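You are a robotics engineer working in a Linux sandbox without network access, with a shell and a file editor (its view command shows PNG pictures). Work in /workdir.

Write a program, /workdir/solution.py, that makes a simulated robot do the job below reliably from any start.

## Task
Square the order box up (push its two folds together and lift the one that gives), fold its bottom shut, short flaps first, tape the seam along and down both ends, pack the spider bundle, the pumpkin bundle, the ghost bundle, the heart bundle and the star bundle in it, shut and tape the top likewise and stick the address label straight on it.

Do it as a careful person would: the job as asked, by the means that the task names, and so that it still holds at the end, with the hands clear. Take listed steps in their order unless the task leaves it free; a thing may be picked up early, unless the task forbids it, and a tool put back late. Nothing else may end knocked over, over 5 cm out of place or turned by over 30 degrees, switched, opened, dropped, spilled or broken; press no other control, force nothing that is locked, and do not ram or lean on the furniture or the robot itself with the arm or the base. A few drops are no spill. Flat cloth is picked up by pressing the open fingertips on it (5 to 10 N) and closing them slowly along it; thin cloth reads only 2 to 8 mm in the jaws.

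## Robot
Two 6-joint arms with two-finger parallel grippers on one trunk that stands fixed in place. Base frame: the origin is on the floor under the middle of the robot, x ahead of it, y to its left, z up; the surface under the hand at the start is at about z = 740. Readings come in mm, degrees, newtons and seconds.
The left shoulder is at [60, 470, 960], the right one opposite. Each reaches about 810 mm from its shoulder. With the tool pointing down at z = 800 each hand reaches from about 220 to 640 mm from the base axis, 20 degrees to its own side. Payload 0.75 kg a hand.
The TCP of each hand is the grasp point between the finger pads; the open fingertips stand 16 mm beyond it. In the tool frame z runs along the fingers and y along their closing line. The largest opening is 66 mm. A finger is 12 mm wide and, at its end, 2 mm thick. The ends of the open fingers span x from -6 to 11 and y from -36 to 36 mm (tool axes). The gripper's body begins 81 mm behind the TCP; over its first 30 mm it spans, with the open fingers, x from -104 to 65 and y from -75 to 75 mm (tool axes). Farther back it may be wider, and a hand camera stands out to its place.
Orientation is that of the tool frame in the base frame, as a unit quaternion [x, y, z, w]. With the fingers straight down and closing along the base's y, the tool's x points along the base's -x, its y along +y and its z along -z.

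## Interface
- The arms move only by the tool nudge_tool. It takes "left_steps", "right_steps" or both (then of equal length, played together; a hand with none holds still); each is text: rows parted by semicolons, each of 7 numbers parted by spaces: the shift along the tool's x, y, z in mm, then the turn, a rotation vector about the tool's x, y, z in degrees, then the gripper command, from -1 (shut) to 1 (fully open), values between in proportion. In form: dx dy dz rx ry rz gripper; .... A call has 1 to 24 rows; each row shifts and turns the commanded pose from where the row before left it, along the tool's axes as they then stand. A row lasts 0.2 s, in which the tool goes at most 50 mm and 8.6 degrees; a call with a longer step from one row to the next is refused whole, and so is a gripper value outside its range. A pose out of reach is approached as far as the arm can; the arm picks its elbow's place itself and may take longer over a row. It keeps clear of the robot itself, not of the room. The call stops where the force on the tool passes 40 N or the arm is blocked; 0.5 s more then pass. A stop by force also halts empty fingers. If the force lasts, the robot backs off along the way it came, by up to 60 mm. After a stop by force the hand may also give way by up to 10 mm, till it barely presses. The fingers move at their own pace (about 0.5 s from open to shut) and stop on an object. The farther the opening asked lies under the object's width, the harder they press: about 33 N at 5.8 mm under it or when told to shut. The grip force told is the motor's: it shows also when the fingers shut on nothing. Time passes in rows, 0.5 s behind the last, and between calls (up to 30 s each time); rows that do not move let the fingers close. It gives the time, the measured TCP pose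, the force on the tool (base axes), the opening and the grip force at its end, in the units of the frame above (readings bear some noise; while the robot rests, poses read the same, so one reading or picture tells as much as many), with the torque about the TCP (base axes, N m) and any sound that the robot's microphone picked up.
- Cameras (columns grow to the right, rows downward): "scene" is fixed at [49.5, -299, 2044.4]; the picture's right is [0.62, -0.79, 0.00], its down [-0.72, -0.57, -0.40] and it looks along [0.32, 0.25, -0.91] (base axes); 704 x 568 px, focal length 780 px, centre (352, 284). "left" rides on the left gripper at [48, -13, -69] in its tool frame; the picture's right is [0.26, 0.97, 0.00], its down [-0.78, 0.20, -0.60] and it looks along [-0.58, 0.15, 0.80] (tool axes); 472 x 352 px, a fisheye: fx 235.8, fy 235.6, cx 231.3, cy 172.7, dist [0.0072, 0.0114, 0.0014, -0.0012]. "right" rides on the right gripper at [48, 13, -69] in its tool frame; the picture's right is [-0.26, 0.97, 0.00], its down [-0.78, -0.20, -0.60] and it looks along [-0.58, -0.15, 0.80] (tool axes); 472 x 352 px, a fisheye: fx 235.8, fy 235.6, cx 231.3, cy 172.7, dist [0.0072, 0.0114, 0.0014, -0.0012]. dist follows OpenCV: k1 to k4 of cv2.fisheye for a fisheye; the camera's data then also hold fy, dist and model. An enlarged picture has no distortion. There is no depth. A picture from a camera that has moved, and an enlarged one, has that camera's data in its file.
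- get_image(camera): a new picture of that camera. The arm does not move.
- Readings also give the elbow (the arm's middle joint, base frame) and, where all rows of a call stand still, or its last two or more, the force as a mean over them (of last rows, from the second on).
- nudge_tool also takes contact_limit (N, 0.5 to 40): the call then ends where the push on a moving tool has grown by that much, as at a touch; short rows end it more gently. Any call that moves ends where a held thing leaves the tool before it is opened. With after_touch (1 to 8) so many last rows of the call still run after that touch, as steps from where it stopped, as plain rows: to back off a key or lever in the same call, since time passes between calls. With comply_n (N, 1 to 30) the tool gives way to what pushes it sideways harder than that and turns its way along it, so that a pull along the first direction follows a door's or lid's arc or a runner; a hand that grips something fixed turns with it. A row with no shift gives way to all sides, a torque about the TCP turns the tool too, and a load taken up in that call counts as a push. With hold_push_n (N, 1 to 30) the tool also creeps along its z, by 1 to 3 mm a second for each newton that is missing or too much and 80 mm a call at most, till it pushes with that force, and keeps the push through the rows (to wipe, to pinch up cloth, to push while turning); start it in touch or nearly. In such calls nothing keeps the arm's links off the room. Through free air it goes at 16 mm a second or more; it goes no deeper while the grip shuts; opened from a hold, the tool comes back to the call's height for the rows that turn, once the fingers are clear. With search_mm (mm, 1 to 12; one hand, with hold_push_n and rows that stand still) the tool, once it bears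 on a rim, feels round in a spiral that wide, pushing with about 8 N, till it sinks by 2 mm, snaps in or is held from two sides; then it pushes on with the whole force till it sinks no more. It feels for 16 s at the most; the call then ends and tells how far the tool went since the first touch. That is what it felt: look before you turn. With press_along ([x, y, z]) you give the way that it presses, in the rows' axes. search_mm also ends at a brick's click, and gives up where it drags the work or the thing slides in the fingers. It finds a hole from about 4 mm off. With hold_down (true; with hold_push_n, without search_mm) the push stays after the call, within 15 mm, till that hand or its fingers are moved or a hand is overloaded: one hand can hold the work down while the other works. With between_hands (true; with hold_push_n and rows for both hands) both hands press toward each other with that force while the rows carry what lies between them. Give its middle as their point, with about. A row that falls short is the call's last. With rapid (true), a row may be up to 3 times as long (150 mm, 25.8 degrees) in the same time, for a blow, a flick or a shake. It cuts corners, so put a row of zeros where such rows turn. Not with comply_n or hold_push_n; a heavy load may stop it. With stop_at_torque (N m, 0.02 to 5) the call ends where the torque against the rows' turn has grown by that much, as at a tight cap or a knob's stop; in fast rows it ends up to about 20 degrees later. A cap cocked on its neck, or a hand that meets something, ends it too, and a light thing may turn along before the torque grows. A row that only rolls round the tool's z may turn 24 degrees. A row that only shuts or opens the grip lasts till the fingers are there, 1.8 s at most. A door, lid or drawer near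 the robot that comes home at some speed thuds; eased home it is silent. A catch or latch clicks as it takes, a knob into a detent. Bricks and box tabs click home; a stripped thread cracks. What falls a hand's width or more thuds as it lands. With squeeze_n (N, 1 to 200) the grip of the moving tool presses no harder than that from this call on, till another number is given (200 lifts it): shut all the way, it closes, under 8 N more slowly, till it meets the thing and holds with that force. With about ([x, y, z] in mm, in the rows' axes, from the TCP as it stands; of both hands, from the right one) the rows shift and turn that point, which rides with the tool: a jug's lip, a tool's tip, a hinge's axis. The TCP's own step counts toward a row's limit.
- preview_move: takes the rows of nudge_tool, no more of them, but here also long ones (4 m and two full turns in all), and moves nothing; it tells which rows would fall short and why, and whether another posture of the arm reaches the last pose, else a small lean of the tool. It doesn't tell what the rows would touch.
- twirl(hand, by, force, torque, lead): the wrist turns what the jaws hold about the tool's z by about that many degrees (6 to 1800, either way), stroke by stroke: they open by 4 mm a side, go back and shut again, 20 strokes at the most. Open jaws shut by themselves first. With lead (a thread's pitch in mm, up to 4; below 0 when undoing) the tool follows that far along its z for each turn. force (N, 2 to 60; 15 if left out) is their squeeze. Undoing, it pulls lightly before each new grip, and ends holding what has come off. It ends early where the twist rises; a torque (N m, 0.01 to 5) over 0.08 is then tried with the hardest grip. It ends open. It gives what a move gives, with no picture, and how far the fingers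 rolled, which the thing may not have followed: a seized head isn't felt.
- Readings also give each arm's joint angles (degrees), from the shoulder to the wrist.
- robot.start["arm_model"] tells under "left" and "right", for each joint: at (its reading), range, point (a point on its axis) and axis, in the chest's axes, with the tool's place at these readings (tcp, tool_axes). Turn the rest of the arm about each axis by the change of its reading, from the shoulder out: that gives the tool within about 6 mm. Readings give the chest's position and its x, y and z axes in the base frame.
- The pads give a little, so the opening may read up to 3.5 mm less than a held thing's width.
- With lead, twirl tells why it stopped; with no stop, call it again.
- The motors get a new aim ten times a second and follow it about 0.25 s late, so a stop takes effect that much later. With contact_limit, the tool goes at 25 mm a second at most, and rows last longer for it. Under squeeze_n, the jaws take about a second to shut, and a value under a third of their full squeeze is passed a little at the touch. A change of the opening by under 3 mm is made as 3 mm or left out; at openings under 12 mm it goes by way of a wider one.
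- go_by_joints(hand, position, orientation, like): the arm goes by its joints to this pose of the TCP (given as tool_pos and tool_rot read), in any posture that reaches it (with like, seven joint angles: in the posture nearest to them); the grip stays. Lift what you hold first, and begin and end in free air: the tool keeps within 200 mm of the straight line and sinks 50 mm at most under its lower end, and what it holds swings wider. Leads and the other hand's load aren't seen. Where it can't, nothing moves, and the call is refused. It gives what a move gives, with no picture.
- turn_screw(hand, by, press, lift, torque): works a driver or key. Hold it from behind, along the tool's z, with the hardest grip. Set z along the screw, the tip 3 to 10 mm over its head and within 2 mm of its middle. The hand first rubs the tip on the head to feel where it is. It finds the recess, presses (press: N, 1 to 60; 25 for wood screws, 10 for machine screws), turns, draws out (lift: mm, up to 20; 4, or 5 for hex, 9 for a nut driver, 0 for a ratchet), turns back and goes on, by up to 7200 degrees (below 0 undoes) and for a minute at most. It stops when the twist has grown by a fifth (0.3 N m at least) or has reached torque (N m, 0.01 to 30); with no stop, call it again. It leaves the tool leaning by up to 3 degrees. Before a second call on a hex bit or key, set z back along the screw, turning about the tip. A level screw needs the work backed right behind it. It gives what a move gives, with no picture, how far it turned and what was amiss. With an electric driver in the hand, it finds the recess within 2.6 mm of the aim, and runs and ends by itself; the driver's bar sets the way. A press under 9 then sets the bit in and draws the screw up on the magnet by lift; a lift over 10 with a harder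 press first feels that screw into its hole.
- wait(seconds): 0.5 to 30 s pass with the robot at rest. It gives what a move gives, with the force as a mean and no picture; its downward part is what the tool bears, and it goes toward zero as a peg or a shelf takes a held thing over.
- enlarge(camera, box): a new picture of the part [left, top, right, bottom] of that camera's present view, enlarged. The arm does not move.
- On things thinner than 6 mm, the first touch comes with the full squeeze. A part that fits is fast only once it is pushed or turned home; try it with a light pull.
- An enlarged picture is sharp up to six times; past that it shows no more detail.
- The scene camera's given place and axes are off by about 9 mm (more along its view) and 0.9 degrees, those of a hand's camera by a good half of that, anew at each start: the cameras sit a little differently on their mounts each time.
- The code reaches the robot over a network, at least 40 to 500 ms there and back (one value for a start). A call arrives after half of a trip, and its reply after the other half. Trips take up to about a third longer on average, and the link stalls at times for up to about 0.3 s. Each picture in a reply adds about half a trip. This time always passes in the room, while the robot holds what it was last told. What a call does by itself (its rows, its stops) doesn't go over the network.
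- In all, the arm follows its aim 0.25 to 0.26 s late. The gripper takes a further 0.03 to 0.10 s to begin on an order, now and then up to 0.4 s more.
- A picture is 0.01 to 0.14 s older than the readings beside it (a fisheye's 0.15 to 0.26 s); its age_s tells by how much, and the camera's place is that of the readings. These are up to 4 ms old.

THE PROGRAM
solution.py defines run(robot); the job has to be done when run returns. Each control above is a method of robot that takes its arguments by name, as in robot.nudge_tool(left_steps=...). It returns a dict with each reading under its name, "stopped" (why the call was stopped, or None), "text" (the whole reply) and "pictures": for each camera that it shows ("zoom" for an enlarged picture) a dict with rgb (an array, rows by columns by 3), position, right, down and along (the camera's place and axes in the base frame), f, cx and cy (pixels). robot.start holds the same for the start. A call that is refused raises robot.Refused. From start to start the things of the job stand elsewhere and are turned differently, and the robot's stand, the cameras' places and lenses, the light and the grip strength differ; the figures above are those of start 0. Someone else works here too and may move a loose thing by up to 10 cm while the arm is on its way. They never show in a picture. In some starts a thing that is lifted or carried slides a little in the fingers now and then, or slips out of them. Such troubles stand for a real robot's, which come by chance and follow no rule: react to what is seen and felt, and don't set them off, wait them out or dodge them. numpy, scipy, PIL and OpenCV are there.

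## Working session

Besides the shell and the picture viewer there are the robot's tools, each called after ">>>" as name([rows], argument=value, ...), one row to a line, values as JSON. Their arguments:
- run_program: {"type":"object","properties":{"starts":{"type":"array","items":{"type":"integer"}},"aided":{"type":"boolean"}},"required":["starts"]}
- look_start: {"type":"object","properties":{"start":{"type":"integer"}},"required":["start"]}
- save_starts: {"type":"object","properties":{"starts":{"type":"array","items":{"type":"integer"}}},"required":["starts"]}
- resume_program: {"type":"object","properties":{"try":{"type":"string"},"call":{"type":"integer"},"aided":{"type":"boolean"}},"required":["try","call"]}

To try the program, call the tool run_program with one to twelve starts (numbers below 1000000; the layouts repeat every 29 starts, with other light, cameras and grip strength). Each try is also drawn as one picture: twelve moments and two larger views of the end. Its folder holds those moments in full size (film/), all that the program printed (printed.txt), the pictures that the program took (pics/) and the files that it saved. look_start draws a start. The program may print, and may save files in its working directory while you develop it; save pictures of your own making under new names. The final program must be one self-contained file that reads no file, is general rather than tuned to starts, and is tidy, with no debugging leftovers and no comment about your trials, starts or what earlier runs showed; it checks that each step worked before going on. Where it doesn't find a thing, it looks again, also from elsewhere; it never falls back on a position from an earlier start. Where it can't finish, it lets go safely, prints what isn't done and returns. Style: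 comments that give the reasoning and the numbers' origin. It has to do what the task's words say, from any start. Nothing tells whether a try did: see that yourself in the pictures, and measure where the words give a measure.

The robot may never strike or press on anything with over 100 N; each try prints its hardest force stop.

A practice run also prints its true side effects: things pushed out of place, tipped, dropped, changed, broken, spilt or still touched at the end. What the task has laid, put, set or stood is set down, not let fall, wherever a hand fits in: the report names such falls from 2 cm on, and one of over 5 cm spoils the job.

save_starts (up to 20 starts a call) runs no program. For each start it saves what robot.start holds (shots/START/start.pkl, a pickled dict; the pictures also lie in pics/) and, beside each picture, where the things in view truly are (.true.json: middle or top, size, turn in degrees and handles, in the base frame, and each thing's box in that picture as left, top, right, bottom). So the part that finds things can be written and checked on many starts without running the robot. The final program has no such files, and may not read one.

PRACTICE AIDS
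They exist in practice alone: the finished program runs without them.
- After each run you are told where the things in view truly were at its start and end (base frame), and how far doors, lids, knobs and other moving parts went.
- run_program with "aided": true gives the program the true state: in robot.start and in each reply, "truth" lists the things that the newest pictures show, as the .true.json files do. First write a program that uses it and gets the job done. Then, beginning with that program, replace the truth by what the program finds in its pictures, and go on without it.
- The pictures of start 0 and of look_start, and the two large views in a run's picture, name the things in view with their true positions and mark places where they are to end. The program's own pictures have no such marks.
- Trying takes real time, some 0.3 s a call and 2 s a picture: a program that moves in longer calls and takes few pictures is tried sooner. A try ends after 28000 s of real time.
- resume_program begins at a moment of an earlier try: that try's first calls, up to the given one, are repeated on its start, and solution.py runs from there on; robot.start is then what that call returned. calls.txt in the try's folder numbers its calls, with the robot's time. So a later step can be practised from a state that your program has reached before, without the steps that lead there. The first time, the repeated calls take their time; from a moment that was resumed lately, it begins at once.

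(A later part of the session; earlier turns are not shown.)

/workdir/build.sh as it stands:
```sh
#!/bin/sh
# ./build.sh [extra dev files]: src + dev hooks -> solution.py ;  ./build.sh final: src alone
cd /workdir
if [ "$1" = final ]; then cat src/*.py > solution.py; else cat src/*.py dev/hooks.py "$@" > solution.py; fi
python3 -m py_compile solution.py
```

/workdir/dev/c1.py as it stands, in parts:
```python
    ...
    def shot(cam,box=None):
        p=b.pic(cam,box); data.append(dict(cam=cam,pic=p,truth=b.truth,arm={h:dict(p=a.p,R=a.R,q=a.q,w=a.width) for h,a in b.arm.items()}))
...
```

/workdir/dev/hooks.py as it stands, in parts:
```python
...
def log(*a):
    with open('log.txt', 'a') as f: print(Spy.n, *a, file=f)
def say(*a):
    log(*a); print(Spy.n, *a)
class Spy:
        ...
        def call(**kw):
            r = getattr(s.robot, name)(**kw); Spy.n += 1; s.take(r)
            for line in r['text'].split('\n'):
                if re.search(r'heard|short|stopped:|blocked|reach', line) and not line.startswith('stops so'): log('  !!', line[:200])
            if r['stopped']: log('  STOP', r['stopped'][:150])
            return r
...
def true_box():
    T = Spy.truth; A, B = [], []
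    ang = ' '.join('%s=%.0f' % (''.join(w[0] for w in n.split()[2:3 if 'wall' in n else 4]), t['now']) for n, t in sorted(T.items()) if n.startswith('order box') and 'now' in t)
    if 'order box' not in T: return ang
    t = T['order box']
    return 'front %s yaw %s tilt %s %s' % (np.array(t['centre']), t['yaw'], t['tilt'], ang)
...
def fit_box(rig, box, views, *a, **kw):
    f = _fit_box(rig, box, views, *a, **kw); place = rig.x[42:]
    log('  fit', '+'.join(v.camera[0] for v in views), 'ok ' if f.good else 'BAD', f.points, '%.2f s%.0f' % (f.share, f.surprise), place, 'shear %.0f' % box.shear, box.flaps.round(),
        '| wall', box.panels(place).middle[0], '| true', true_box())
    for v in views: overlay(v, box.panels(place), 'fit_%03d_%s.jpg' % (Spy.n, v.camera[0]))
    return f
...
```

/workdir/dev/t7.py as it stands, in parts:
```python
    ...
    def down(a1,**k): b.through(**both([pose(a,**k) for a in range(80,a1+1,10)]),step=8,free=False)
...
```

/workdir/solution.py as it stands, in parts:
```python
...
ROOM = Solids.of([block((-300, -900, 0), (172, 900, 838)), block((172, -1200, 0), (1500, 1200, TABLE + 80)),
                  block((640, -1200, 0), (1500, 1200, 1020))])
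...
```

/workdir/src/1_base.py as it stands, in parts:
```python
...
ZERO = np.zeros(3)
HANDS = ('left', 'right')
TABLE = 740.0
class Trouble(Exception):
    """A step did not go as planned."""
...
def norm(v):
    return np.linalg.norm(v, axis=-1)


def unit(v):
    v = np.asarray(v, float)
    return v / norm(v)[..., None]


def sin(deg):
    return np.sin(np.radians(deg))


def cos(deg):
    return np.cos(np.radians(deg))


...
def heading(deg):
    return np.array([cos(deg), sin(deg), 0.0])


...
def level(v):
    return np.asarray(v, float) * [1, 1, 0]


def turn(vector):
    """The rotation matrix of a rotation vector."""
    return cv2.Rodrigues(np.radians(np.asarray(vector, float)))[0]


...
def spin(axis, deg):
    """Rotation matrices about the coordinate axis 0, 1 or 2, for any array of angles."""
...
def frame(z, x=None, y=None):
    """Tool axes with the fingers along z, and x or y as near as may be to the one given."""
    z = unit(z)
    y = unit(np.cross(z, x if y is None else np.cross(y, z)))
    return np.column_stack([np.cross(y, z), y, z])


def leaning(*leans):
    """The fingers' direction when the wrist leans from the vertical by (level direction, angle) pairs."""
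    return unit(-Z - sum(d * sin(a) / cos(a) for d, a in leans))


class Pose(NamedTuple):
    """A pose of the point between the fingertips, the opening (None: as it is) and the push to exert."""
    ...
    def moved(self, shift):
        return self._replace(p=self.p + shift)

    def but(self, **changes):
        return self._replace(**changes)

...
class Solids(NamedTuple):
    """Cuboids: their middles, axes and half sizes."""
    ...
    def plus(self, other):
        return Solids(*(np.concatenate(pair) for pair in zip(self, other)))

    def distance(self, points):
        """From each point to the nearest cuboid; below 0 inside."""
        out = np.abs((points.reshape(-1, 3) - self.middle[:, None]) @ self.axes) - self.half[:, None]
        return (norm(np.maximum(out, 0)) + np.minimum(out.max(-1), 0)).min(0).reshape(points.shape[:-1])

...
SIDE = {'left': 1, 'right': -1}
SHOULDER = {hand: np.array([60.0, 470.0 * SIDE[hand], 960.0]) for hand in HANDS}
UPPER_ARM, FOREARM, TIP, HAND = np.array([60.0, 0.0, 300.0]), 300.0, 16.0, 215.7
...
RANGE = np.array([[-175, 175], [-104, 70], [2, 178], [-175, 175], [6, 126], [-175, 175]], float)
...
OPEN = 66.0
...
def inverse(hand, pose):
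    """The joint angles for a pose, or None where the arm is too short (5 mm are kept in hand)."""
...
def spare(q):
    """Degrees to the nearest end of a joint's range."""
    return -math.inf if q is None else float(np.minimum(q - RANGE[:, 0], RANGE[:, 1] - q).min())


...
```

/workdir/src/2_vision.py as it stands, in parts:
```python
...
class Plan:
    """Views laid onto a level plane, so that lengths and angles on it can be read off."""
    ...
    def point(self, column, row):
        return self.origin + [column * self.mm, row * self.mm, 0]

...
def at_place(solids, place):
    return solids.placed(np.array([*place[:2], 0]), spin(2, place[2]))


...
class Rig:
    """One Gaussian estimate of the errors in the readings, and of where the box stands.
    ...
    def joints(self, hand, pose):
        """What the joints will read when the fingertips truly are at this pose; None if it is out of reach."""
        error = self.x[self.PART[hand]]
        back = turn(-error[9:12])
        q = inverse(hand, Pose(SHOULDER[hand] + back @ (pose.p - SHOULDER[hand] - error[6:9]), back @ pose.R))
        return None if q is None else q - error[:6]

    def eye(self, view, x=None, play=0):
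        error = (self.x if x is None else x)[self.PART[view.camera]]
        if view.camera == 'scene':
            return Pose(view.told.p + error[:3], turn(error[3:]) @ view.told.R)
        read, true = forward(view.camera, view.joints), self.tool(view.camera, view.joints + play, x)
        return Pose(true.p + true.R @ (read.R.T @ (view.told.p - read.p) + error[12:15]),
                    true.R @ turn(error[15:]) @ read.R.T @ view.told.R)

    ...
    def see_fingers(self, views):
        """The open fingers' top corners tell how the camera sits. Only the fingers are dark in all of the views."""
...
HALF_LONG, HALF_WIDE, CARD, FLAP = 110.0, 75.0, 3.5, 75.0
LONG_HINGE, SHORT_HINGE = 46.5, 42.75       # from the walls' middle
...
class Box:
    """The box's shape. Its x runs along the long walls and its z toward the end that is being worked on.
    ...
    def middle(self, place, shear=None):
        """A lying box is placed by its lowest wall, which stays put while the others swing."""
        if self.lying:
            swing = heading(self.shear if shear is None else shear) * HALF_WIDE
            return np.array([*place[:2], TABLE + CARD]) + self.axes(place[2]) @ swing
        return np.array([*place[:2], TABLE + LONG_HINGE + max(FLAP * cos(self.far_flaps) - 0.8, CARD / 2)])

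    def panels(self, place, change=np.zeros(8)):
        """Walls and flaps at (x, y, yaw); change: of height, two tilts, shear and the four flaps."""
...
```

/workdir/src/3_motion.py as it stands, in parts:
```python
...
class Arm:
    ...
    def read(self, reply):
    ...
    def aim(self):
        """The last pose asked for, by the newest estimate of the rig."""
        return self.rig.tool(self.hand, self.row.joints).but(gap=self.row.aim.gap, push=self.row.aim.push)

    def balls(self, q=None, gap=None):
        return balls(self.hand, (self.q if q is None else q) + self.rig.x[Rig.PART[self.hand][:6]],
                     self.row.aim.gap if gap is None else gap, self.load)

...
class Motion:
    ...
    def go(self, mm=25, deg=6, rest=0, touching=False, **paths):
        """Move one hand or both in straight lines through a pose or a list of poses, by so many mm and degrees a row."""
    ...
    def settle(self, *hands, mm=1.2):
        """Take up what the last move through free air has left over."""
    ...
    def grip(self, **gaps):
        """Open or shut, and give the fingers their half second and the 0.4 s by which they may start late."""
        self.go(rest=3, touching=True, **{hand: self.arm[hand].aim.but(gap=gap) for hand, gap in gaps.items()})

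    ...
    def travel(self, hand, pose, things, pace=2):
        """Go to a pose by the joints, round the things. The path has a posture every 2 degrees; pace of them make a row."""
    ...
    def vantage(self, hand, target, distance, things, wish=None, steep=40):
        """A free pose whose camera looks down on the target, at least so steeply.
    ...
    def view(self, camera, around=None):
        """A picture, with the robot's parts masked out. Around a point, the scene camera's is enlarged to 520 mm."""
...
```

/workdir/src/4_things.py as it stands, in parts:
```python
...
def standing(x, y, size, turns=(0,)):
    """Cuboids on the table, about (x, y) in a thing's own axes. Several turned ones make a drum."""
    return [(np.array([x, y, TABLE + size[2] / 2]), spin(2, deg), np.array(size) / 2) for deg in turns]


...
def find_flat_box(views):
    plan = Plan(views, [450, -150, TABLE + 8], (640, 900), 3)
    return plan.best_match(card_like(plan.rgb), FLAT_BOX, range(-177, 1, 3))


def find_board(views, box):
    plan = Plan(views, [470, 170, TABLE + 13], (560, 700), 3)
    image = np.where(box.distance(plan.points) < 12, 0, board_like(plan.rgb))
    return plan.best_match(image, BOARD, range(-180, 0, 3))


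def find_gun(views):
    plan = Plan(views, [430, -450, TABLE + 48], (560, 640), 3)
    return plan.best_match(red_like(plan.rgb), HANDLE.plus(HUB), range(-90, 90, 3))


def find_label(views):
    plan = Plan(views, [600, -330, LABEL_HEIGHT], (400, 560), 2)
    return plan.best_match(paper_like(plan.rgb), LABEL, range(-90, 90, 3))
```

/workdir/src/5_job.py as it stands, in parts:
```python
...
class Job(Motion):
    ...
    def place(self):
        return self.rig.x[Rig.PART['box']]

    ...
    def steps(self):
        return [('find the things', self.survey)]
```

View /workdir/v/a.png

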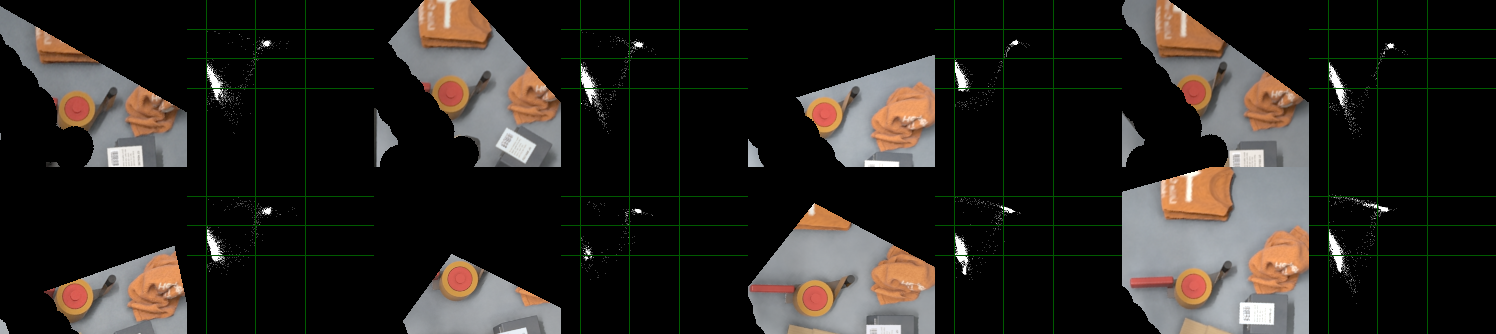

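```bash
cd /workdir && git mv src/5_job.py src/6_job.py 2>/dev/null || mv src/5_job.py src/6_job.py; cat > src/5_poses.py <<'EOF'
# ---------------------------------------------------------------- where the hands go, in the box's own terms

class Site(NamedTuple):
    """A point of the box, with u along its long walls (to the robot's right) and e across (away from the robot)."""
    c: np.ndarray
    u: np.ndarray
    e: np.ndarray

    @staticmethod
    def of(place, z):
        return Site(np.array([*place[:2], z]), heading(place[2]), heading(place[2] + 90))

    def at(self, u, e, z):
        return self.c + u * self.u + e * self.e + z * Z


def at_folds(flat, out, up, push=0):
    """Shut fingertips at the two folds of the flat box. They lean outward, so that an edge of each, which the
    fold can turn on, bears on it: flat pads would hold the fold shut."""
    return {'left': Pose(flat.at(-HALF_LONG - out, 0, up[0]), frame(leaning((-flat.u, 30)), y=-flat.u), 0, push * flat.u),
            'right': Pose(flat.at(HALF_LONG + 2 * HALF_WIDE + out, 0, up[1]), frame(leaning((flat.u, 26)), y=-flat.u), 0,
                          -push * flat.u)}


def at_rising_fold(flat, shear, push):
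    """The right hand at the fold that rises, on its arc about the lower corner."""
    corner = flat.at(HALF_LONG + 2 * HALF_WIDE * cos(shear), 0, CARD + 2 * HALF_WIDE * sin(shear))
    return at_folds(flat, 0, (0, 0))['right'].but(p=corner, push=push)


def on_upper_flap(middle, rolled, depth, dip, slant):
    """Fingers over and under the lying tube's upper near flap, with the tube rolled by so much toward standing.
    They dip against the flap's plane, and come in at a slant within it."""
    roll = turn(-rolled * middle.u)
    way = turn(-dip * middle.u) @ (middle.e * cos(slant) - middle.u * sin(slant))
    spot = -(LONG_HINGE + FLAP - depth) * middle.e + (HALF_WIDE + CARD / 2) * Z
    return Pose(middle.c + roll @ spot, roll @ frame(way, y=turn(-dip * middle.u) @ Z))


def astride_short_flaps(top, angle, radius):
    """Fingers on both sides of each short flap, both flaps leaning toward the left by that angle."""
    way = Z * cos(angle) - top.u * sin(angle)
    return {hand: Pose(top.at(-side * (HALF_LONG + CARD / 2), 0, 0) + radius * way, frame(-way, x=-top.e))
            for hand, side in SIDE.items()}


def on_short_flap(top, hand, angle, off=0):
    """A shut fingertip on the outside of a short flap, or so far off it. The hand leans away from the other one and
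    toward the robot, which keeps its rail and second camera off the long flaps. The push is the crease's: it bends
    with 16 N mm a degree, and by 35 degrees it has begun to yield."""
    inward = top.u * SIDE[hand]
    radius = np.interp(angle, (60, 110), (50, 40))
    way, face = Z * cos(angle) + inward * sin(angle), Z * sin(angle) - inward * cos(angle)
    force = 0 if off else 16 * np.clip(angle - 35, 0, 0.28 * angle + 12) / radius
    return Pose(top.at(-SIDE[hand] * (HALF_LONG + CARD / 2), 28, 0) + radius * way + (5 + off) * face,
                frame(leaning((-inward, np.interp(angle, (0, 40), (35, 17))), (-top.e, 18)), x=-top.e), 0, -force * face)


def between_short_flaps(top, up, gap):
    """Fingers in the gap between the short flaps: opened there, their backs hold both flaps down."""
    return Pose(top.at(0, 3, up), frame(-Z, x=-top.e), gap)


def on_long_flap(top, hand, angle, up=0, force=0):
    """A shut finger laid from outside over a long flap's edge: the far one for the left hand, the near one for the
    right. Pressed down, its sloping back sends the flap inward, and the push goes into the table instead of sliding
    the light box. As the flap sinks, the hand steepens and draws back to its tip."""
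    side = SIDE[hand]
    slope, over = np.interp(angle, (30, 42, 65, 90), (10, 15, 28, 45)), np.interp(angle, (42, 65, 80, 90), (22, 16, 10, 0))
    along, slant = (-92, np.interp(angle, (42, 90), (28, -5))) if hand == 'left' else (30, 25)
    ahead = spin(2, slant) @ (-side * top.e)
    way, under = ahead * cos(slope) - Z * sin(slope), -ahead * sin(slope) - Z * cos(slope)
    edge = top.at(along, side * (HALF_WIDE + CARD / 2 - FLAP * sin(angle)), CARD + FLAP * cos(angle) + up)
    return Pose(edge + over * way - (2 + 0.44 * over) * under, frame(way, x=np.cross(Z, ahead)), 0, -force * Z)


def across_seam(top, up, force=0):
    """The open left fingers on both long flaps, leaning back so that the gun can come near."""
    return Pose(top.at(-20, 0, 8 + up), frame(leaning((-top.u, 42)), x=-Z), OPEN, -force * Z)


# Lifted, the gun swings in the fingers until its handle lies against the hand, 47.5 degrees from level.
HANG = 47.5
GRIP_ALONG, GRIP_DEPTH = 32.0, 8.0 + TIP
GUN_AXES = np.array([[cos(HANG), 0, sin(HANG)], [0, -1, 0], [sin(HANG), 0, -cos(HANG)]]).T      # in the tool's axes
GUN_SPOT = np.array([0, -6, -28 - TIP])                                                           # the handle's middle


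def with_roller(top, spot, roller, back=8, push=ZERO):
    """The tool's pose that has the roller at a spot; the handle stands up from it, leaning back by so much."""
    gun = np.column_stack([top.u * sin(back) - Z * cos(back), top.u * cos(back) + Z * sin(back), -top.e])
    R = gun @ GUN_AXES.T
    return Pose(spot - R @ roller, R, 0, push)


EOF
cat > dev/o8.py <<'EOF'
exec(open('/workdir/dev/off.py').read())
roller=GUN_SPOT+GUN_AXES@ROLLER; print(roller, np.linalg.det(GUN_AXES))
def fam(top,bottom):
    F={}
    if bottom:
        F['Q']=[('right',on_upper_flap(top._replace(c=top.c-42.75*Z),90,d,-8,0).moved(z*Z)) for d,z in ((30,0),(30,30),(-15,0))]
        F['D']=[(h,p) for a,r in ((15,95),(15,50),(42,50),(30,100)) for h,p in astride_short_flaps(top,a,r).items()]
    F['O']=[(h,on_short_flap(top,h,a,o)) for h in HANDS for a,o in ((0,20),(40,0),(90,0),(140,0),(60,40))]
    F['W']=[('right',between_short_flaps(top,z,0)) for z in (90,-17)]
    F['L']=[(h,on_long_flap(top,h,a,up)) for h in HANDS for a,up in ((0,30),(42,0),(90,0),(80,40))]
    F['H']=[('left',across_seam(top,z)) for z in (0,50)]
    F['G']=[('right',with_roller(top,top.at(u,0,z),roller)) for u,z in ((150,-50),(150,40),(0,20),(-150,30),(-135,-50))]
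    return F
for bottom in (1,0):
  for yaw in (-30,-40,-50,-60):
    print('bottom' if bottom else 'top',yaw)
    for y in (-80,-110,-140,-170):
        row=[]
        for x in (320,345,370,395,420):
            top=Site.of((x,y,yaw),903.5 if bottom else 831); bad=''
            for k,ps in fam(top,bottom).items():
                for h,p in ps:
                    q=inverse(h,p)
                    if spare(q)<4: bad+=k+h[0]+('' if q is None else str(np.minimum(q-RANGE[:,0],RANGE[:,1]-q).argmin()))+' '; break
                    m,r=balls(h,q,20)
                    if (Solids.of([PLATE]).distance(m[:-7])-r[:-7]).min()<8: bad+=k+h[0]+'p '; break
            row.append('%-18s'%(bad or '.'))
        print('  ',y,''.join(row))
EOF
python3 dev/o8.py
```

```text
[158.8  27.5 129.3] 1.0
bottom -30
   -80 Dl5 Ll5           Dl5 Ll5           Ll5               Qr Or Ll5         Qr Or Ll5         
   -110 Dl5 Ll5           Ll5               Ll5               Ol Ll5            Qr Ol Ll5         
   -140 Ol Ll5            Ol Ll5            Ol Ll5            Ol Ll5            Ol Ll5            
   -170 Dl Ol Ll5         Dl Ol Ll5         Dl Ol Ll5 Hl      Dl Ol Hl          Dl Ol Ll Hl       
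bottom -40
   -80 .                 .                 Ll5               Qr Ll5            Qr Ll5            
   -110 Ll5               Ll5               Ll5               Ll5               Qr Ll5            
   -140 Ll5               Ll5               Ol Ll5            Ol Ll5            Ol Ll             
   -170 Ol Ll5            Ol Ll5            Ol Ll5            Dl Ol Ll          Dl Ol Ll Hl       
bottom -50
   -80 .                 .                 .                 Qr                Qr Ll5            
   -110 .                 Ll5               Ll5               Ll5               Qr Ll             
   -140 Ll5               Ll5               Ll5               Ll                Ol Ll             
   -170 Ol Ll5            Ol Ll             Ol Ll             Ol Ll             Ol Ll             
bottom -60
   -80 Lr3               Lr3               Lr4               Qr Gr             Qr Ll Gr          
   -110 Lr3               Lr4               Ll                Ll                Qr Ll5            
   -140 Ll5               Ll                Ll                Ll5               Ll5               
   -170 Ll                Ll                Ol Ll5            Ol Ll5            Ol Ll             
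top -30
   -80 Ol5               Ol5               .                 .                 Or                
   -110 .                 .                 .                 Ll5               Or Ll5            
   -140 Ll5               Ol Ll5            Ol Ll5            Ol Ll5            Ol Ll5            
   -170 Ol Ll5            Ol Ll5            Ol Ll5            Ol Ll5            Ol Ll5 Hl1        
top -40
   -80 .                 .                 .                 .                 .                 
   -110 .                 .                 .                 .                 .                 
   -140 .                 .                 Ll5               Ll5               Ol Ll5            
   -170 Ol Ll5            Ol Ll5            Ol Ll5            Ol Ll             Ol Ll             
top -50
   -80 .                 .                 .                 .                 .                 
   -110 .                 .                 .                 .                 Ll1               
   -140 .                 .                 .                 Ll                Ll                
   -170 Ll5               Ll5               Ol Ll             Ol Ll             Ol Ll             
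top -60
   -80 Lr3               Lr3               Lr3               Lr4               Ll                
   -110 Lr3               Lr3               .                 Ll                Ll                
   -140 Lr3               Ll1               Ll                Ll                Ll                
   -170 Ll                Ll                Ll                Ol Ll             Ol Ll             
```

```bash
cd /workdir && sed -i 's/frame(way, x=np.cross(Z, ahead)), 0, -force \* Z)/frame(way, x=side * np.cross(ahead, Z)), 0, -force * Z)/; s/(-92, np.interp(angle, (42, 90), (28, -5)))/(-92, 32)/' src/5_poses.py && cat >> src/4_things.py <<'EOF'
def find_table_edge(views):
    """The x at which the table begins: the gap before it is darker all along."""
    plan = Plan(views, [240, 0, TABLE], (240, 1000), 3)
    shade = np.log(plan.rgb.mean(-1) + 8)
    steps = np.nan_to_num(np.clip(shade[:, 3:] - shade[:, :-3], -0.3, 0.3)).sum(0)
    return plan.point(np.flatnonzero(steps > 0.6 * steps.max())[-1] + 0.5, 0)[0]


EOF
cat > dev/o9.py <<'EOF'
exec(open('/workdir/dev/off.py').read())
print([(st,int(find_table_edge([shot(st)[0].view('scene')]))) for st in range(29)])
EOF
python3 dev/o9.py; sed -i 's/for yaw in (-30,-40,-50,-60)/for yaw in (-35,-45,-55)/; s/for y in (-80,-110,-140,-170)/for y in (-80,-110,-130,-150)/' dev/o8.py; python3 dev/o8.py
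```

```text
[(0, 232), (1, 298), (2, 247), (3, 241), (4, 259), (5, 208), (6, 262), (7, 232), (8, 226), (9, 247), (10, 250), (11, 220), (12, 253), (13, 295), (14, 301), (15, 250), (16, 235), (17, 223), (18, 196), (19, 241), (20, 196), (21, 232), (22, 247), (23, 238), (24, 214), (25, 211), (26, 247), (27, 301), (28, 247)]
[158.8  27.5 129.3] 1.0
bottom -35
   -80 Dl5               .                 .                 Qr                Qr Or             
   -110 .                 .                 .                 .                 Qr Ol             
   -130 .                 .                 Ol                Ol                Ol                
   -150 Ol                Ol                Ol                Ol                Ol                
bottom -45
   -80 .                 .                 .                 Qr                Qr                
   -110 .                 .                 .                 .                 Qr                
   -130 .                 .                 .                 .                 Ol                
   -150 .                 .                 Ol                Ol                Ol                
bottom -55
   -80 Lr4               .                 .                 Qr                Qr                
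   -110 .                 .                 .                 .                 Qr                
   -130 .                 .                 .                 .                 .                 
   -150 .                 .                 .                 Ol                Ol                
top -35
   -80 .                 .                 .                 .                 Or                
   -110 .                 .                 .                 .                 .                 
   -130 .                 .                 .                 .                 Ol                
   -150 .                 Ol                Ol                Ol                Ol                
top -45
   -80 .                 .                 .                 .                 .                 
   -110 .                 .                 .                 .                 .                 
   -130 .                 .                 .                 .                 .                 
   -150 .                 .                 .                 Ol                Ol                
top -55
   -80 Lr3               .                 .                 .                 .                 
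   -110 .                 .                 .                 .                 .                 
   -130 .                 .                 .                 .                 .                 
   -150 .                 .                 .                 .                 .                 
```

```bash
cd /workdir && cat > src/6_job.py <<'EOF'
# ---------------------------------------------------------------- the job

def both(poses):
    """A list of poses for both hands, as a path for each."""
    return {hand: [pair[hand] for pair in poses] for hand in HANDS}


def carried(pose, old, new):
    """Where a pose gets to when what it belongs to slides from one place (x, y, yaw) to another."""
    R = spin(2, new[2] - old[2])
    return pose.but(p=R @ (pose.p - [*old[:2], 0]) + [*new[:2], 0], R=R @ pose.R)


def rim(place, u, e, z=TABLE + 5):
    """Points along a rectangle that spans these ranges of u and e."""
    site, t = Site.of(place, z), np.linspace(0, 1, 11)[:, None]
    corners = [site.at(a, b, 0) for a, b in zip(np.repeat(u, 2), (*e, *e[::-1]))]
    return np.vstack([a + (b - a) * t for a, b in zip(corners, corners[1:] + corners[:1])])


class Job(Motion):
    def __init__(self, robot):
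        super().__init__(robot, Rig())
        self.box = Box()
        self.board = self.gun = self.label = self.table_edge = self.stand = None

    # ------------------------------------------------------------ looking

    @property
    def place(self):
        return self.rig.x[Rig.PART['box']]

    @place.setter
    def place(self, place):
        self.rig.x[Rig.PART['box']] = place

    @property
    def top(self):
        return Site.of(self.place, self.box.middle(self.place)[2] + SHORT_HINGE)

    def things(self):
        return ROOM.plus(self.box.panels(self.place))

    def neighbours(self):
        near = Solids.of([PLATE, FAR_SIDE])
        for solids, place in ((BOARD.plus(BUNDLE_ZONE), self.board), (GUN, self.gun), (FEEDER.plus(LABEL), self.label)):
            near = near.plus(at_place(solids, place))
        return near

    def to(self, **poses):
        for hand, pose in poses.items():
            self.travel(hand, pose, self.things())

    def park(self, *hands):
        """Out to the sides, where the arms hide least from the scene camera."""
        self.to(**{hand: Pose(np.array([270, 660 * SIDE[hand], 1000]), frame(-Z, y=Y), OPEN) for hand in hands})

    def look_from(self, hand, target, distance, **wishes):
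        self.to(**{hand: self.vantage(hand, target, distance, self.things(), **wishes)})
        return self.view(hand)

    def look(self, *cameras, **doubts):
        """Fit the box in pictures from these cameras; tells whether it was found."""
        views = [self.view(camera, self.box.middle(self.place)) for camera in cameras]
        return fit_box(self.rig, self.box, views, **doubts).good

    def see(self, *cameras, **doubts):
        if not self.look(*cameras, **doubts):
            raise Trouble('the box does not look as it should')

    def survey(self):
        self.place = 450, -100, -90
        self.park(*HANDS)
        overview = self.view('scene')
        self.place, score = find_flat_box([overview])
        self.look('scene', shear=0.1, flaps=0.3, tilt=0.2)
        views = self.views = {'scene': [overview]}
        for hand in HANDS:
            views[hand] = [self.look_from(hand, self.box.middle(self.place), distance, wish=wish) for wish, distance in (
                ((50, 60, 90), 420), ((-40, 40, -80), 330), ((0, 90, 0), 380), ((-60, 80, 40), 330))]
            target = np.array([440, 190, 770] if hand == 'left' else [470, -420, 780])
            views[hand].append(self.look_from(hand, target, 400, steep=65))
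            self.rig.see_fingers(views[hand])
            for view in views[hand][:4]:
                view.eye = self.rig.eye(view)
                fit_box(self.rig, self.box, [view], shear=0.1, flaps=0.3, tilt=0.2)
            if hand == 'left':
                self.park(hand)
        overview.eye, left, right = self.rig.eye(overview), views['left'][-1], views['right'][-1]
        left.eye, right.eye = self.rig.eye(left), self.rig.eye(right)
        self.table_edge = find_table_edge([overview])
        self.board, a = find_board([overview, left], at_place(FLAT_BOX, self.place))
        self.gun, b = find_gun([overview, right])
        self.label, c = find_label([overview, right])
        say('edge', self.table_edge, 'board', self.board, 'gun', self.gun, 'label', self.label, 'scores', np.array([score, a, b, c]) * 100)

    # ------------------------------------------------------------ choosing places

    def ease(self, poses, things=None):
        """How well the hands do at these (hand, pose): degrees to spare in the joints, or mm to the things if fewer."""
        worst = math.inf
        for hand, pose in poses:
            q = self.rig.joints(hand, pose)
            if q is None:
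                return -50
            worst = min(worst, spare(q), q[2] - 22)      # the elbow is as good as straight at 22 degrees
            if things is not None:
                middles, radii = balls(hand, q + self.rig.x[Rig.PART[hand][:6]], pose.gap or 0)
                worst = min(worst, (things.distance(middles[:-7]) - radii[:-7]).min())
        return worst

    def choose_stand(self):
        """Where both hands reach all they need on the standing box, at both heights, clear of the neighbours."""
        near = self.neighbours()

        def score(place):
            room = min(near.distance(rim(place, (-114, 114), (-79, 79))).min() - 8, (place[0] - self.table_edge - 80) / 2)
            if room < -10:
                return room - 50
            high, low = Site.of(place, TABLE + 163.5), Site.of(place, TABLE + 91)
            poses = [('right', on_upper_flap(Site.of(place, TABLE + 140), 90, -10, -8, 0)),
                     *astride_short_flaps(high, 15, 95).items()]
            for top, hand in itertools.product((high, low), HANDS):
                poses += [(hand, on_short_flap(top, hand, angle, off)) for angle, off in ((90, 0), (70, 30))]
                poses += [(hand, on_long_flap(top, hand, angle)) for angle in (0, 90)]
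            return min(room, self.ease(poses))

        self.stand = np.array(max(itertools.product(range(320, 411, 15), range(-170, -69, 15), (-38, -45, -52)), key=score), float)
        say('stand', self.stand, score(self.stand))

    def flap_slant(self, place):
        """The slant at which the right hand best takes the lying tube by its flap, and how well it does."""
        middle, end = Site.of(place, TABLE + CARD + HALF_WIDE), Site.of(self.stand, TABLE + 140)
        near = self.neighbours()
        ease = {slant: self.ease([('right', pose) for pose in (
            on_upper_flap(middle, 0, -20, 12, slant), on_upper_flap(middle, 0, 30, 12, slant),
            on_upper_flap(end, 90, -10, -8, slant))], near) for slant in (0, 15, 30)}
        slant = max(ease, key=lambda slant: min(ease[slant], 8) - slant / 100)
        return slant, ease[slant]

    # ------------------------------------------------------------ squaring

    def make_room(self):
        """Slide the flat box, under the right fingertips, to where the hands fit in at its folds."""
        near = self.neighbours()

        def room(place):
            return near.distance(rim(place, (-112, 262), (-122, 122))).min()

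        def score(place):
            flat = Site.of(place, TABLE)
            # The left wall leans out over the neighbours while it is bent past square.
            least = min(room(place) - 4, near.distance(rim(place, (-185, -184), (-122, 122), TABLE + 45)).min() - 4,
                        (flat.at(75, 0, 0)[0] - self.table_edge - 100) / 2, 10)
            if least > -30:
                least = min(least, self.ease(at_folds(flat, 15, (3, 3)).items(), near))
            return min(least, self.flap_slant(place)[1]) if least > -15 else least

        for _ in range(3):
            old, now = self.place.copy(), score(self.place)
            middle = Site.of(old, 0).at(75, 0, 0)
            places = [np.array([*(middle + [dx, dy, 0] - 75 * heading(yaw))[:2], yaw])
                      for dx in range(-75, 76, 15) for dy in range(-60, 61, 15) for yaw in range(-126, -73, 6)] if now < 4 else []
            worth = [score(place) - norm((place - old) * [1, 1, 2]) / 60 for place in places]
            ways = (np.linspace(old, places[k], 9) for k in np.argsort(worth)[::-1] if worth[k] > now + 2)
            way = next((way for way in ways if min(map(room, way)) > min(room(old) - 1, 3)), None)
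            say('room', old, now, None if way is None else (way[-1], score(way[-1])))
            if way is None:
                return
            spot = Site.of(old, TABLE + 10).at(140, 0, 0)
            away = unit(level(spot - SHOULDER['right']))
            press = Pose(spot, frame(leaning((-away, 12)), x=-away), OPEN)
            self.to(right=press.moved(110 * Z))
            self.see('right', 'scene', moved=(6, 2), shear=0.1)
            press = carried(press, old, self.place)
            way = np.linspace(self.place, way[-1], 9)
            self.go(right=press.moved(15 * Z))
            self.go(mm=8, touching=True, right=[carried(press, way[0], place).but(push=-9 * Z) for place in way])
            self.place = way[-1]
            self.go(right=[self.arm['right'].aim.but(push=ZERO).moved(up * Z) for up in (5, 130)])
            self.see('right', 'scene', moved=(30, 12), shear=0.1)

    def square_up(self):
        self.to(**at_folds(Site.of(self.place, TABLE), 15, (100, 100)))
        self.see('left', 'right', moved=(4, 1), shear=0.1)
        flat = Site.of(self.place, TABLE)
        self.go(**both([at_folds(flat, 15, (up, up)) for up in (80, 15)]))
        # The edges have to find the 3 mm seams between the layers, so the table's height is felt first.
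        self.go(mm=5, touching=True, **{hand: pose.but(push=-8 * Z) for hand, pose in at_folds(flat, 15, (0, 0)).items()})
        table = np.array([self.arm[hand].pose.p[2] - TABLE for hand in HANDS])
        log('table', table)
        seams = table + (1.3, 6.5)
        self.go(mm=5, **at_folds(flat, 12, seams + 5))
        self.go(mm=4, **at_folds(flat, 7, seams))
        self.settle(*HANDS, mm=0.7)
        self.go(mm=3, touching=True, **both([at_folds(flat, 0, seams, 4), at_folds(flat, 0, seams, 28)]))
        self.go(mm=4, touching=True, **at_folds(flat, 0, seams + (0, 25), 28))
        self.box.shear = 13
        self.see('scene', moved=(25, 8), shear=8)
        if self.box.shear < 7:
            raise Trouble('the fold did not give')
        flat = Site.of(self.place, TABLE + table[1])
        stop = self.arm['left'].pose.but(push=5 * flat.u)
        rising = [at_rising_fold(flat, shear, ZERO) for shear in range(20, 77, 7)]
        self.go(mm=7, touching=True, left=[stop] * len(rising), right=[pose.but(push=5 * unit(stop.p - pose.p)) for pose in rising])
        self.go(mm=7, touching=True, left=stop, right=at_rising_fold(flat, 79, -14 * Z - 3 * flat.u))
        peek()
        self.go(mm=12, touching=True, left=[stop.but(push=ZERO).moved(out * flat.u + up * Z) for out, up in ((-12, 8), (-50, 60), (-120, 130))],
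                right=[at_rising_fold(flat, shear, -14 * Z - 3 * flat.u) for shear in (82, 88, 96)])
        peek()
        self.park('left')
        self.go(mm=7, touching=True, right=[at_rising_fold(flat, shear, -force * Z) for shear, force in ((105, 13), (115, 9), (125, 7), (135, 6), (144, 6))])
        peek()
        log('height', self.arm['right'].pose.p[2] - flat.c[2])
        self.go(mm=8, touching=True, right=[at_rising_fold(flat, shear, -2 * Z) for shear in range(135, 89, -9)])
        self.go(right=[self.arm['right'].aim.but(push=ZERO).moved(out * flat.u + up * Z) for out, up in ((5, 25), (60, 70))])
        self.box.shear = 90
        self.see('scene', 'right', moved=(60, 12), shear=8)

    def stand_up(self):
        """Take the tube by its upper near flap and stand it on its far flaps, at the place where it is to be shut."""
        slant, _ = self.flap_slant(self.place)

        def lying():
            return Site.of(self.place, TABLE + CARD + HALF_WIDE)._replace(c=self.box.middle(self.place))

        def held(middle, depth):
            return on_upper_flap(middle, 0, depth, 12, slant).moved(HALF_WIDE * cos(self.box.shear) * middle.u)

        self.to(right=held(lying(), -35).moved(30 * Z).but(gap=54))
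        self.see('right', 'scene', moved=(4, 1))
        self.go(right=held(lying(), -15).moved(6 * Z))
        self.go(mm=10, right=held(lying(), 30))
        self.grip(right=0)
        old, middle, path = self.place.copy(), lying(), []
        old[:2] = middle.c[:2]
        for t in np.linspace(0, 1, 10):
            site = Site.of(old + (self.stand - old) * t, TABLE + 120 * sin(90 * t) + 78.5 * cos(90 * t) + 40)
            path.append(on_upper_flap(site, 90 * t, 30, 12 - 20 * t, slant).moved(HALF_WIDE * cos(self.box.shear) * site.u))
        self.go(mm=12, deg=4, touching=True, right=path)
        peek()
        self.go(mm=5, touching=True, right=path[-1].moved(-40 * Z))
        peek()
        self.grip(right=54)
        self.go(mm=12, right=path[-1].moved(20 * Z - 8 * site.e))
        self.box.lying, self.place = False, self.stand
        self.see('scene', 'right', moved=(40, 15), shear=8, flaps=5)

    # ------------------------------------------------------------ shutting

    def lock_square(self):
        """A short flap that leans in by 16 degrees keeps the tube square, but only a square tube lets it in.
        So both are gripped, which squares it, and the right one is bent in while the left hand makes way."""
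        self.to(**{hand: pose.but(gap=50) for hand, pose in astride_short_flaps(self.top, 12, 115).items()})
        self.see('left', 'right', 'scene', moved=(4, 1), shear=3)
        top = self.top
        self.go(**astride_short_flaps(top, 8, 88))
        self.go(mm=12, **astride_short_flaps(top, 4, 50))
        self.grip(left=0, right=0)
        peek()
        self.go(deg=4, touching=True, **both([astride_short_flaps(top, angle, 50) for angle in (10, 20, 30, 42)]))
        peek()
        self.grip(left=OPEN, right=OPEN)
        self.go(**astride_short_flaps(top, 25, 115))
        self.box.shear, self.box.flaps = 89, np.array([0, 17, 0, -17.0])
        self.see('left', 'right', 'scene', moved=(20, 8), shear=3, flaps=(3, 8, 3, 8))

    def fold_short_flaps(self, most=140):
        """Card springs back by some 55 degrees, so the flaps are pushed on into the box. Both go at once: one
        alone would slide the box."""
        begin = dict(zip(HANDS, self.box.flaps[[3, 1]]))
        self.to(**{hand: on_short_flap(self.top, hand, begin[hand], 18).moved(45 * Z) for hand in HANDS})
        self.see('left', 'right', moved=(4, 1))
        top = self.top
        self.go(**{hand: on_short_flap(top, hand, begin[hand], 12) for hand in HANDS})
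        path = [{hand: on_short_flap(top, hand, begin[hand] + (40 - begin[hand]) * t) for hand in HANDS} for t in (0, 0.25, 0.5, 0.75)]
        path += [{hand: on_short_flap(top, hand, angle) for hand in HANDS} for angle in range(40, most + 1, 10)]
        self.go(mm=6, touching=True, **both(path[:7]))
        peek()
        self.go(mm=6, touching=True, **both(path[7:]))
        peek()
        self.go(mm=8, touching=True, **both([{hand: on_short_flap(top, hand, angle, 1) for hand in HANDS} for angle in range(most - 10, 59, -10)]))
        self.go(**{hand: on_short_flap(top, hand, 50, 25).moved(40 * Z) for hand in HANDS})
        self.box.flaps = np.array([0, 76, 0, 76.0])
        self.see('left', 'right', 'scene', moved=(20, 8), flaps=(3, 6, 3, 6))

    def fold_long_flaps(self):
        """The long flaps jam on short ones that stand up at all. So the right hand holds these down until the far
        flap lies over them, and then fetches the near one."""
        self.to(left=on_long_flap(self.top, 'left', 0, 50), right=between_short_flaps(self.top, 85, 33))
        self.see('left', 'right', 'scene', moved=(4, 1))
        top = self.top
        self.go(right=between_short_flaps(top, 60, 33))
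        self.settle('right')
        self.go(mm=10, right=between_short_flaps(top, -3, 33))
        self.grip(right=OPEN)
        self.go(mm=5, touching=True, right=between_short_flaps(top, -17, OPEN))
        peek()
        self.go(left=on_long_flap(top, 'left', 0, 10))
        self.go(mm=5, touching=True, left=[on_long_flap(top, 'left', angle, force=force)
                                           for angle, force in ((3, 10), (10, 10), (20, 10), (30, 10), (42, 6))])
        peek()
        self.go(rest=2, touching=True, right=between_short_flaps(top, -10, 33))
        self.go(mm=15, right=between_short_flaps(top, 100, 33).moved(-13 * top.e))
        self.box.flaps = np.array([0, 88, 42, 88.0])
        self.to(right=on_long_flap(top, 'right', 0, 35))
        self.go(right=on_long_flap(top, 'right', 0, 10))
        self.go(mm=5, touching=True, right=[on_long_flap(top, 'right', angle, force=10) for angle in (3, 10, 20, 30)])
        peek()
        self.go(mm=6, touching=True, **both([{hand: on_long_flap(top, hand, angle, force=5) for hand in HANDS} for angle in (50, 65, 80, 90)]))
        peek()
        self.go(mm=10, touching=True, **{hand: on_long_flap(top, hand, 80, 70) for hand in HANDS})
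        self.box.flaps = np.array([45, 88, 45, 88.0])
        self.see('left', 'right', 'scene', moved=(20, 8), flaps=(10, 2, 10, 2))

    def steps(self):
        return [('find the things', self.survey), ('choose', self.choose_stand), ('room', self.make_room), ('square', self.square_up), ('stand', self.stand_up),
                ('lock', self.lock_square), ('short', self.fold_short_flaps), ('long', self.fold_long_flaps)]
EOF
cat >> dev/hooks.py <<'EOF'
def peek(tag=''):
    """truth only: a scene picture whose truth is logged"""
    if 'truth' in Spy.last:
        JOB.call('get_image', camera='scene'); log('  peek', tag, true_box())
EOF
./build.sh
```

```text
(no output)
```

>>> run_program(starts=[12], aided=true)

```text
start 12: the program ran to its end; ended at 127 s after 69 calls; force stops 0; side effects: none; picture: runs/041_start12/film.png
truly, at the start (base frame, mm): order box middle [480.0, -113.0, 742.0], turned -96.0 degrees; spider bundle middle [350.0, 157.0, 769.0], turned 104.0 degrees; order box inside top [440.0, -109.0, 818.0], turned -96.0 degrees; pumpkin bundle middle [450.0, 133.0, 769.0], turned 104.0 degrees; ghost bundle middle [428.0, 224.0, 769.0], turned 104.0 degrees; heart bundle middle [543.0, 155.0, 769.0], turned 104.0 degrees; star bundle middle [520.0, 246.0, 769.0], turned 104.0 degrees; address label middle [610.0, -295.0, 815.0], turned -96.0 degrees; order picking board middle [442.0, 179.0, 747.0], turned 104.0 degrees; order box left bottom flap middle [404.0, -70.0, 748.0], turned to 0.0 degrees (shut 90.0, open 0.0); order box front bottom flap middle [396.0, -105.0, 742.0], turned to 0.0 degrees (shut 90.0, open 0.0); order box left wall middle [483.0, -78.0, 748.0], turned to 2.0 degrees (shut 90.0,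 open 0.0); order box back bottom flap middle [381.0, -254.0, 751.0], turned to 0.0 degrees (shut 90.0, open 0.0); order box right bottom flap middle [382.0, -289.0, 744.0], turned to -0.0 degrees (shut 90.0, open 0.0); order box back wall middle [465.0, -262.0, 751.0], turned to 178.0 degrees (shut 90.0, open 0.0); order box left top flap middle [563.0, -86.0, 748.0], turned to 0.0 degrees (shut 90.0, open 0.0)
truly, at the end (base frame, mm): order box middle [393.0, -113.0, 742.0], turned -102.0 degrees; spider bundle middle [350.0, 157.0, 769.0], turned 104.0 degrees; order box inside top [354.0, -104.0, 818.0], turned -102.0 degrees; pumpkin bundle middle [450.0, 133.0, 769.0], turned 104.0 degrees; ghost bundle middle [428.0, 224.0, 769.0], turned 104.0 degrees; heart bundle middle [543.0, 155.0, 769.0], turned 104.0 degrees; star bundle middle [520.0, 246.0, 769.0], turned 104.0 degrees; address label middle [610.0, -295.0, 815.0], turned -96.0 degrees; order box left wall middle [400.0, -78.0, 748.0], turned to 2.0 degrees (shut 90.0, open 0.0); order box left bottom flap middle [322.0, -62.0, 748.0], turned to 0.0 degrees (shut 90.0, open 0.0); order box front bottom flap middle [311.0, -95.0, 742.0], turned to 0.1 degrees (shut 90.0, open 0.0); order box right wall middle [354.0, -294.0, 744.0], turned to 2.0 degrees (shut 90.0, open 0.0); order box left top flap middle [478.0, -95.0, 748.0], turned to 0.0 degrees (shut 90.0, open 0.0); order box right bottom flap middle [276.0, -277.0, 744.0], turned to 0.1 degrees (shut 90.0, open 0.0); order box back wall middle [362.0, -259.0, 751.0], turned to 178.0 degrees (shut 90.0, open 0.0); order box front top flap middle [475.0, -130.0, 742.0], turned to 0.0 degrees (shut 90.0, open 0.0)
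truly, parts that move: order box left bottom flap turns from 90 (shut) to 0 (open) degrees: 0 at the start, 0 to 0 on the way, 0 at the end; order box front bottom flap turns from 90 (shut) to 0 (open) degrees: 0 at the start, 0 to 0.1 on the way, 0.1 at the end; order box left wall turns from 90 (shut) to 0 (open) degrees: 2 at the start, 2 to 2 on the way, 2 at the end; order box back bottom flap turns from 90 (shut) to 0 (open) degrees: 0 at the start, 0 to 0 on the way, 0 at the end; order box right bottom flap turns from 90 (shut) to 0 (open) degrees: -0 at the start, -0 to 0.1 on the way, 0.1 at the end; order box back wall turns from 90 (shut) to 0 (open) degrees: 178 at the start, 178 to 178 on the way, 178 at the end; order box left top flap turns from 90 (shut) to 0 (open) degrees: 0 at the start, 0 to 0 on the way, 0 at the end; order box front top flap turns from 90 (shut) to 0 (open) degrees: 0 at the start, 0 to 0 on the way, 0 at the end
29 edge 247.5 board [445. 183. -75.] gun [ 378. -485.    3.] label [ 610. -296.   -6.] scores [88.  57.6 81.8 86.9]
30 stand [ 365. -110.  -38.] 18.75
30 room [ 481.3 -113.3  -95.8] -12.116112812387364 (array([ 398.8, -127.9,  -90. ]), np.float64(7.517346939872368))
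38 room [ 424.8 -130.   -97.2] -6.902884740119788 (array([ 370.4, -129.4,  -90. ]), np.float64(7.529003731553644))
46 room [ 394.5 -132.6  -97.4] -6.495091772193213 (array([ 385.4, -133.6, -102. ]), np.float64(7.69592984049325))
69 FAILED square Trouble('the fold did not give') [('run', 1424), ('square_up', 1231)]
1@30 2@30 3@55
```

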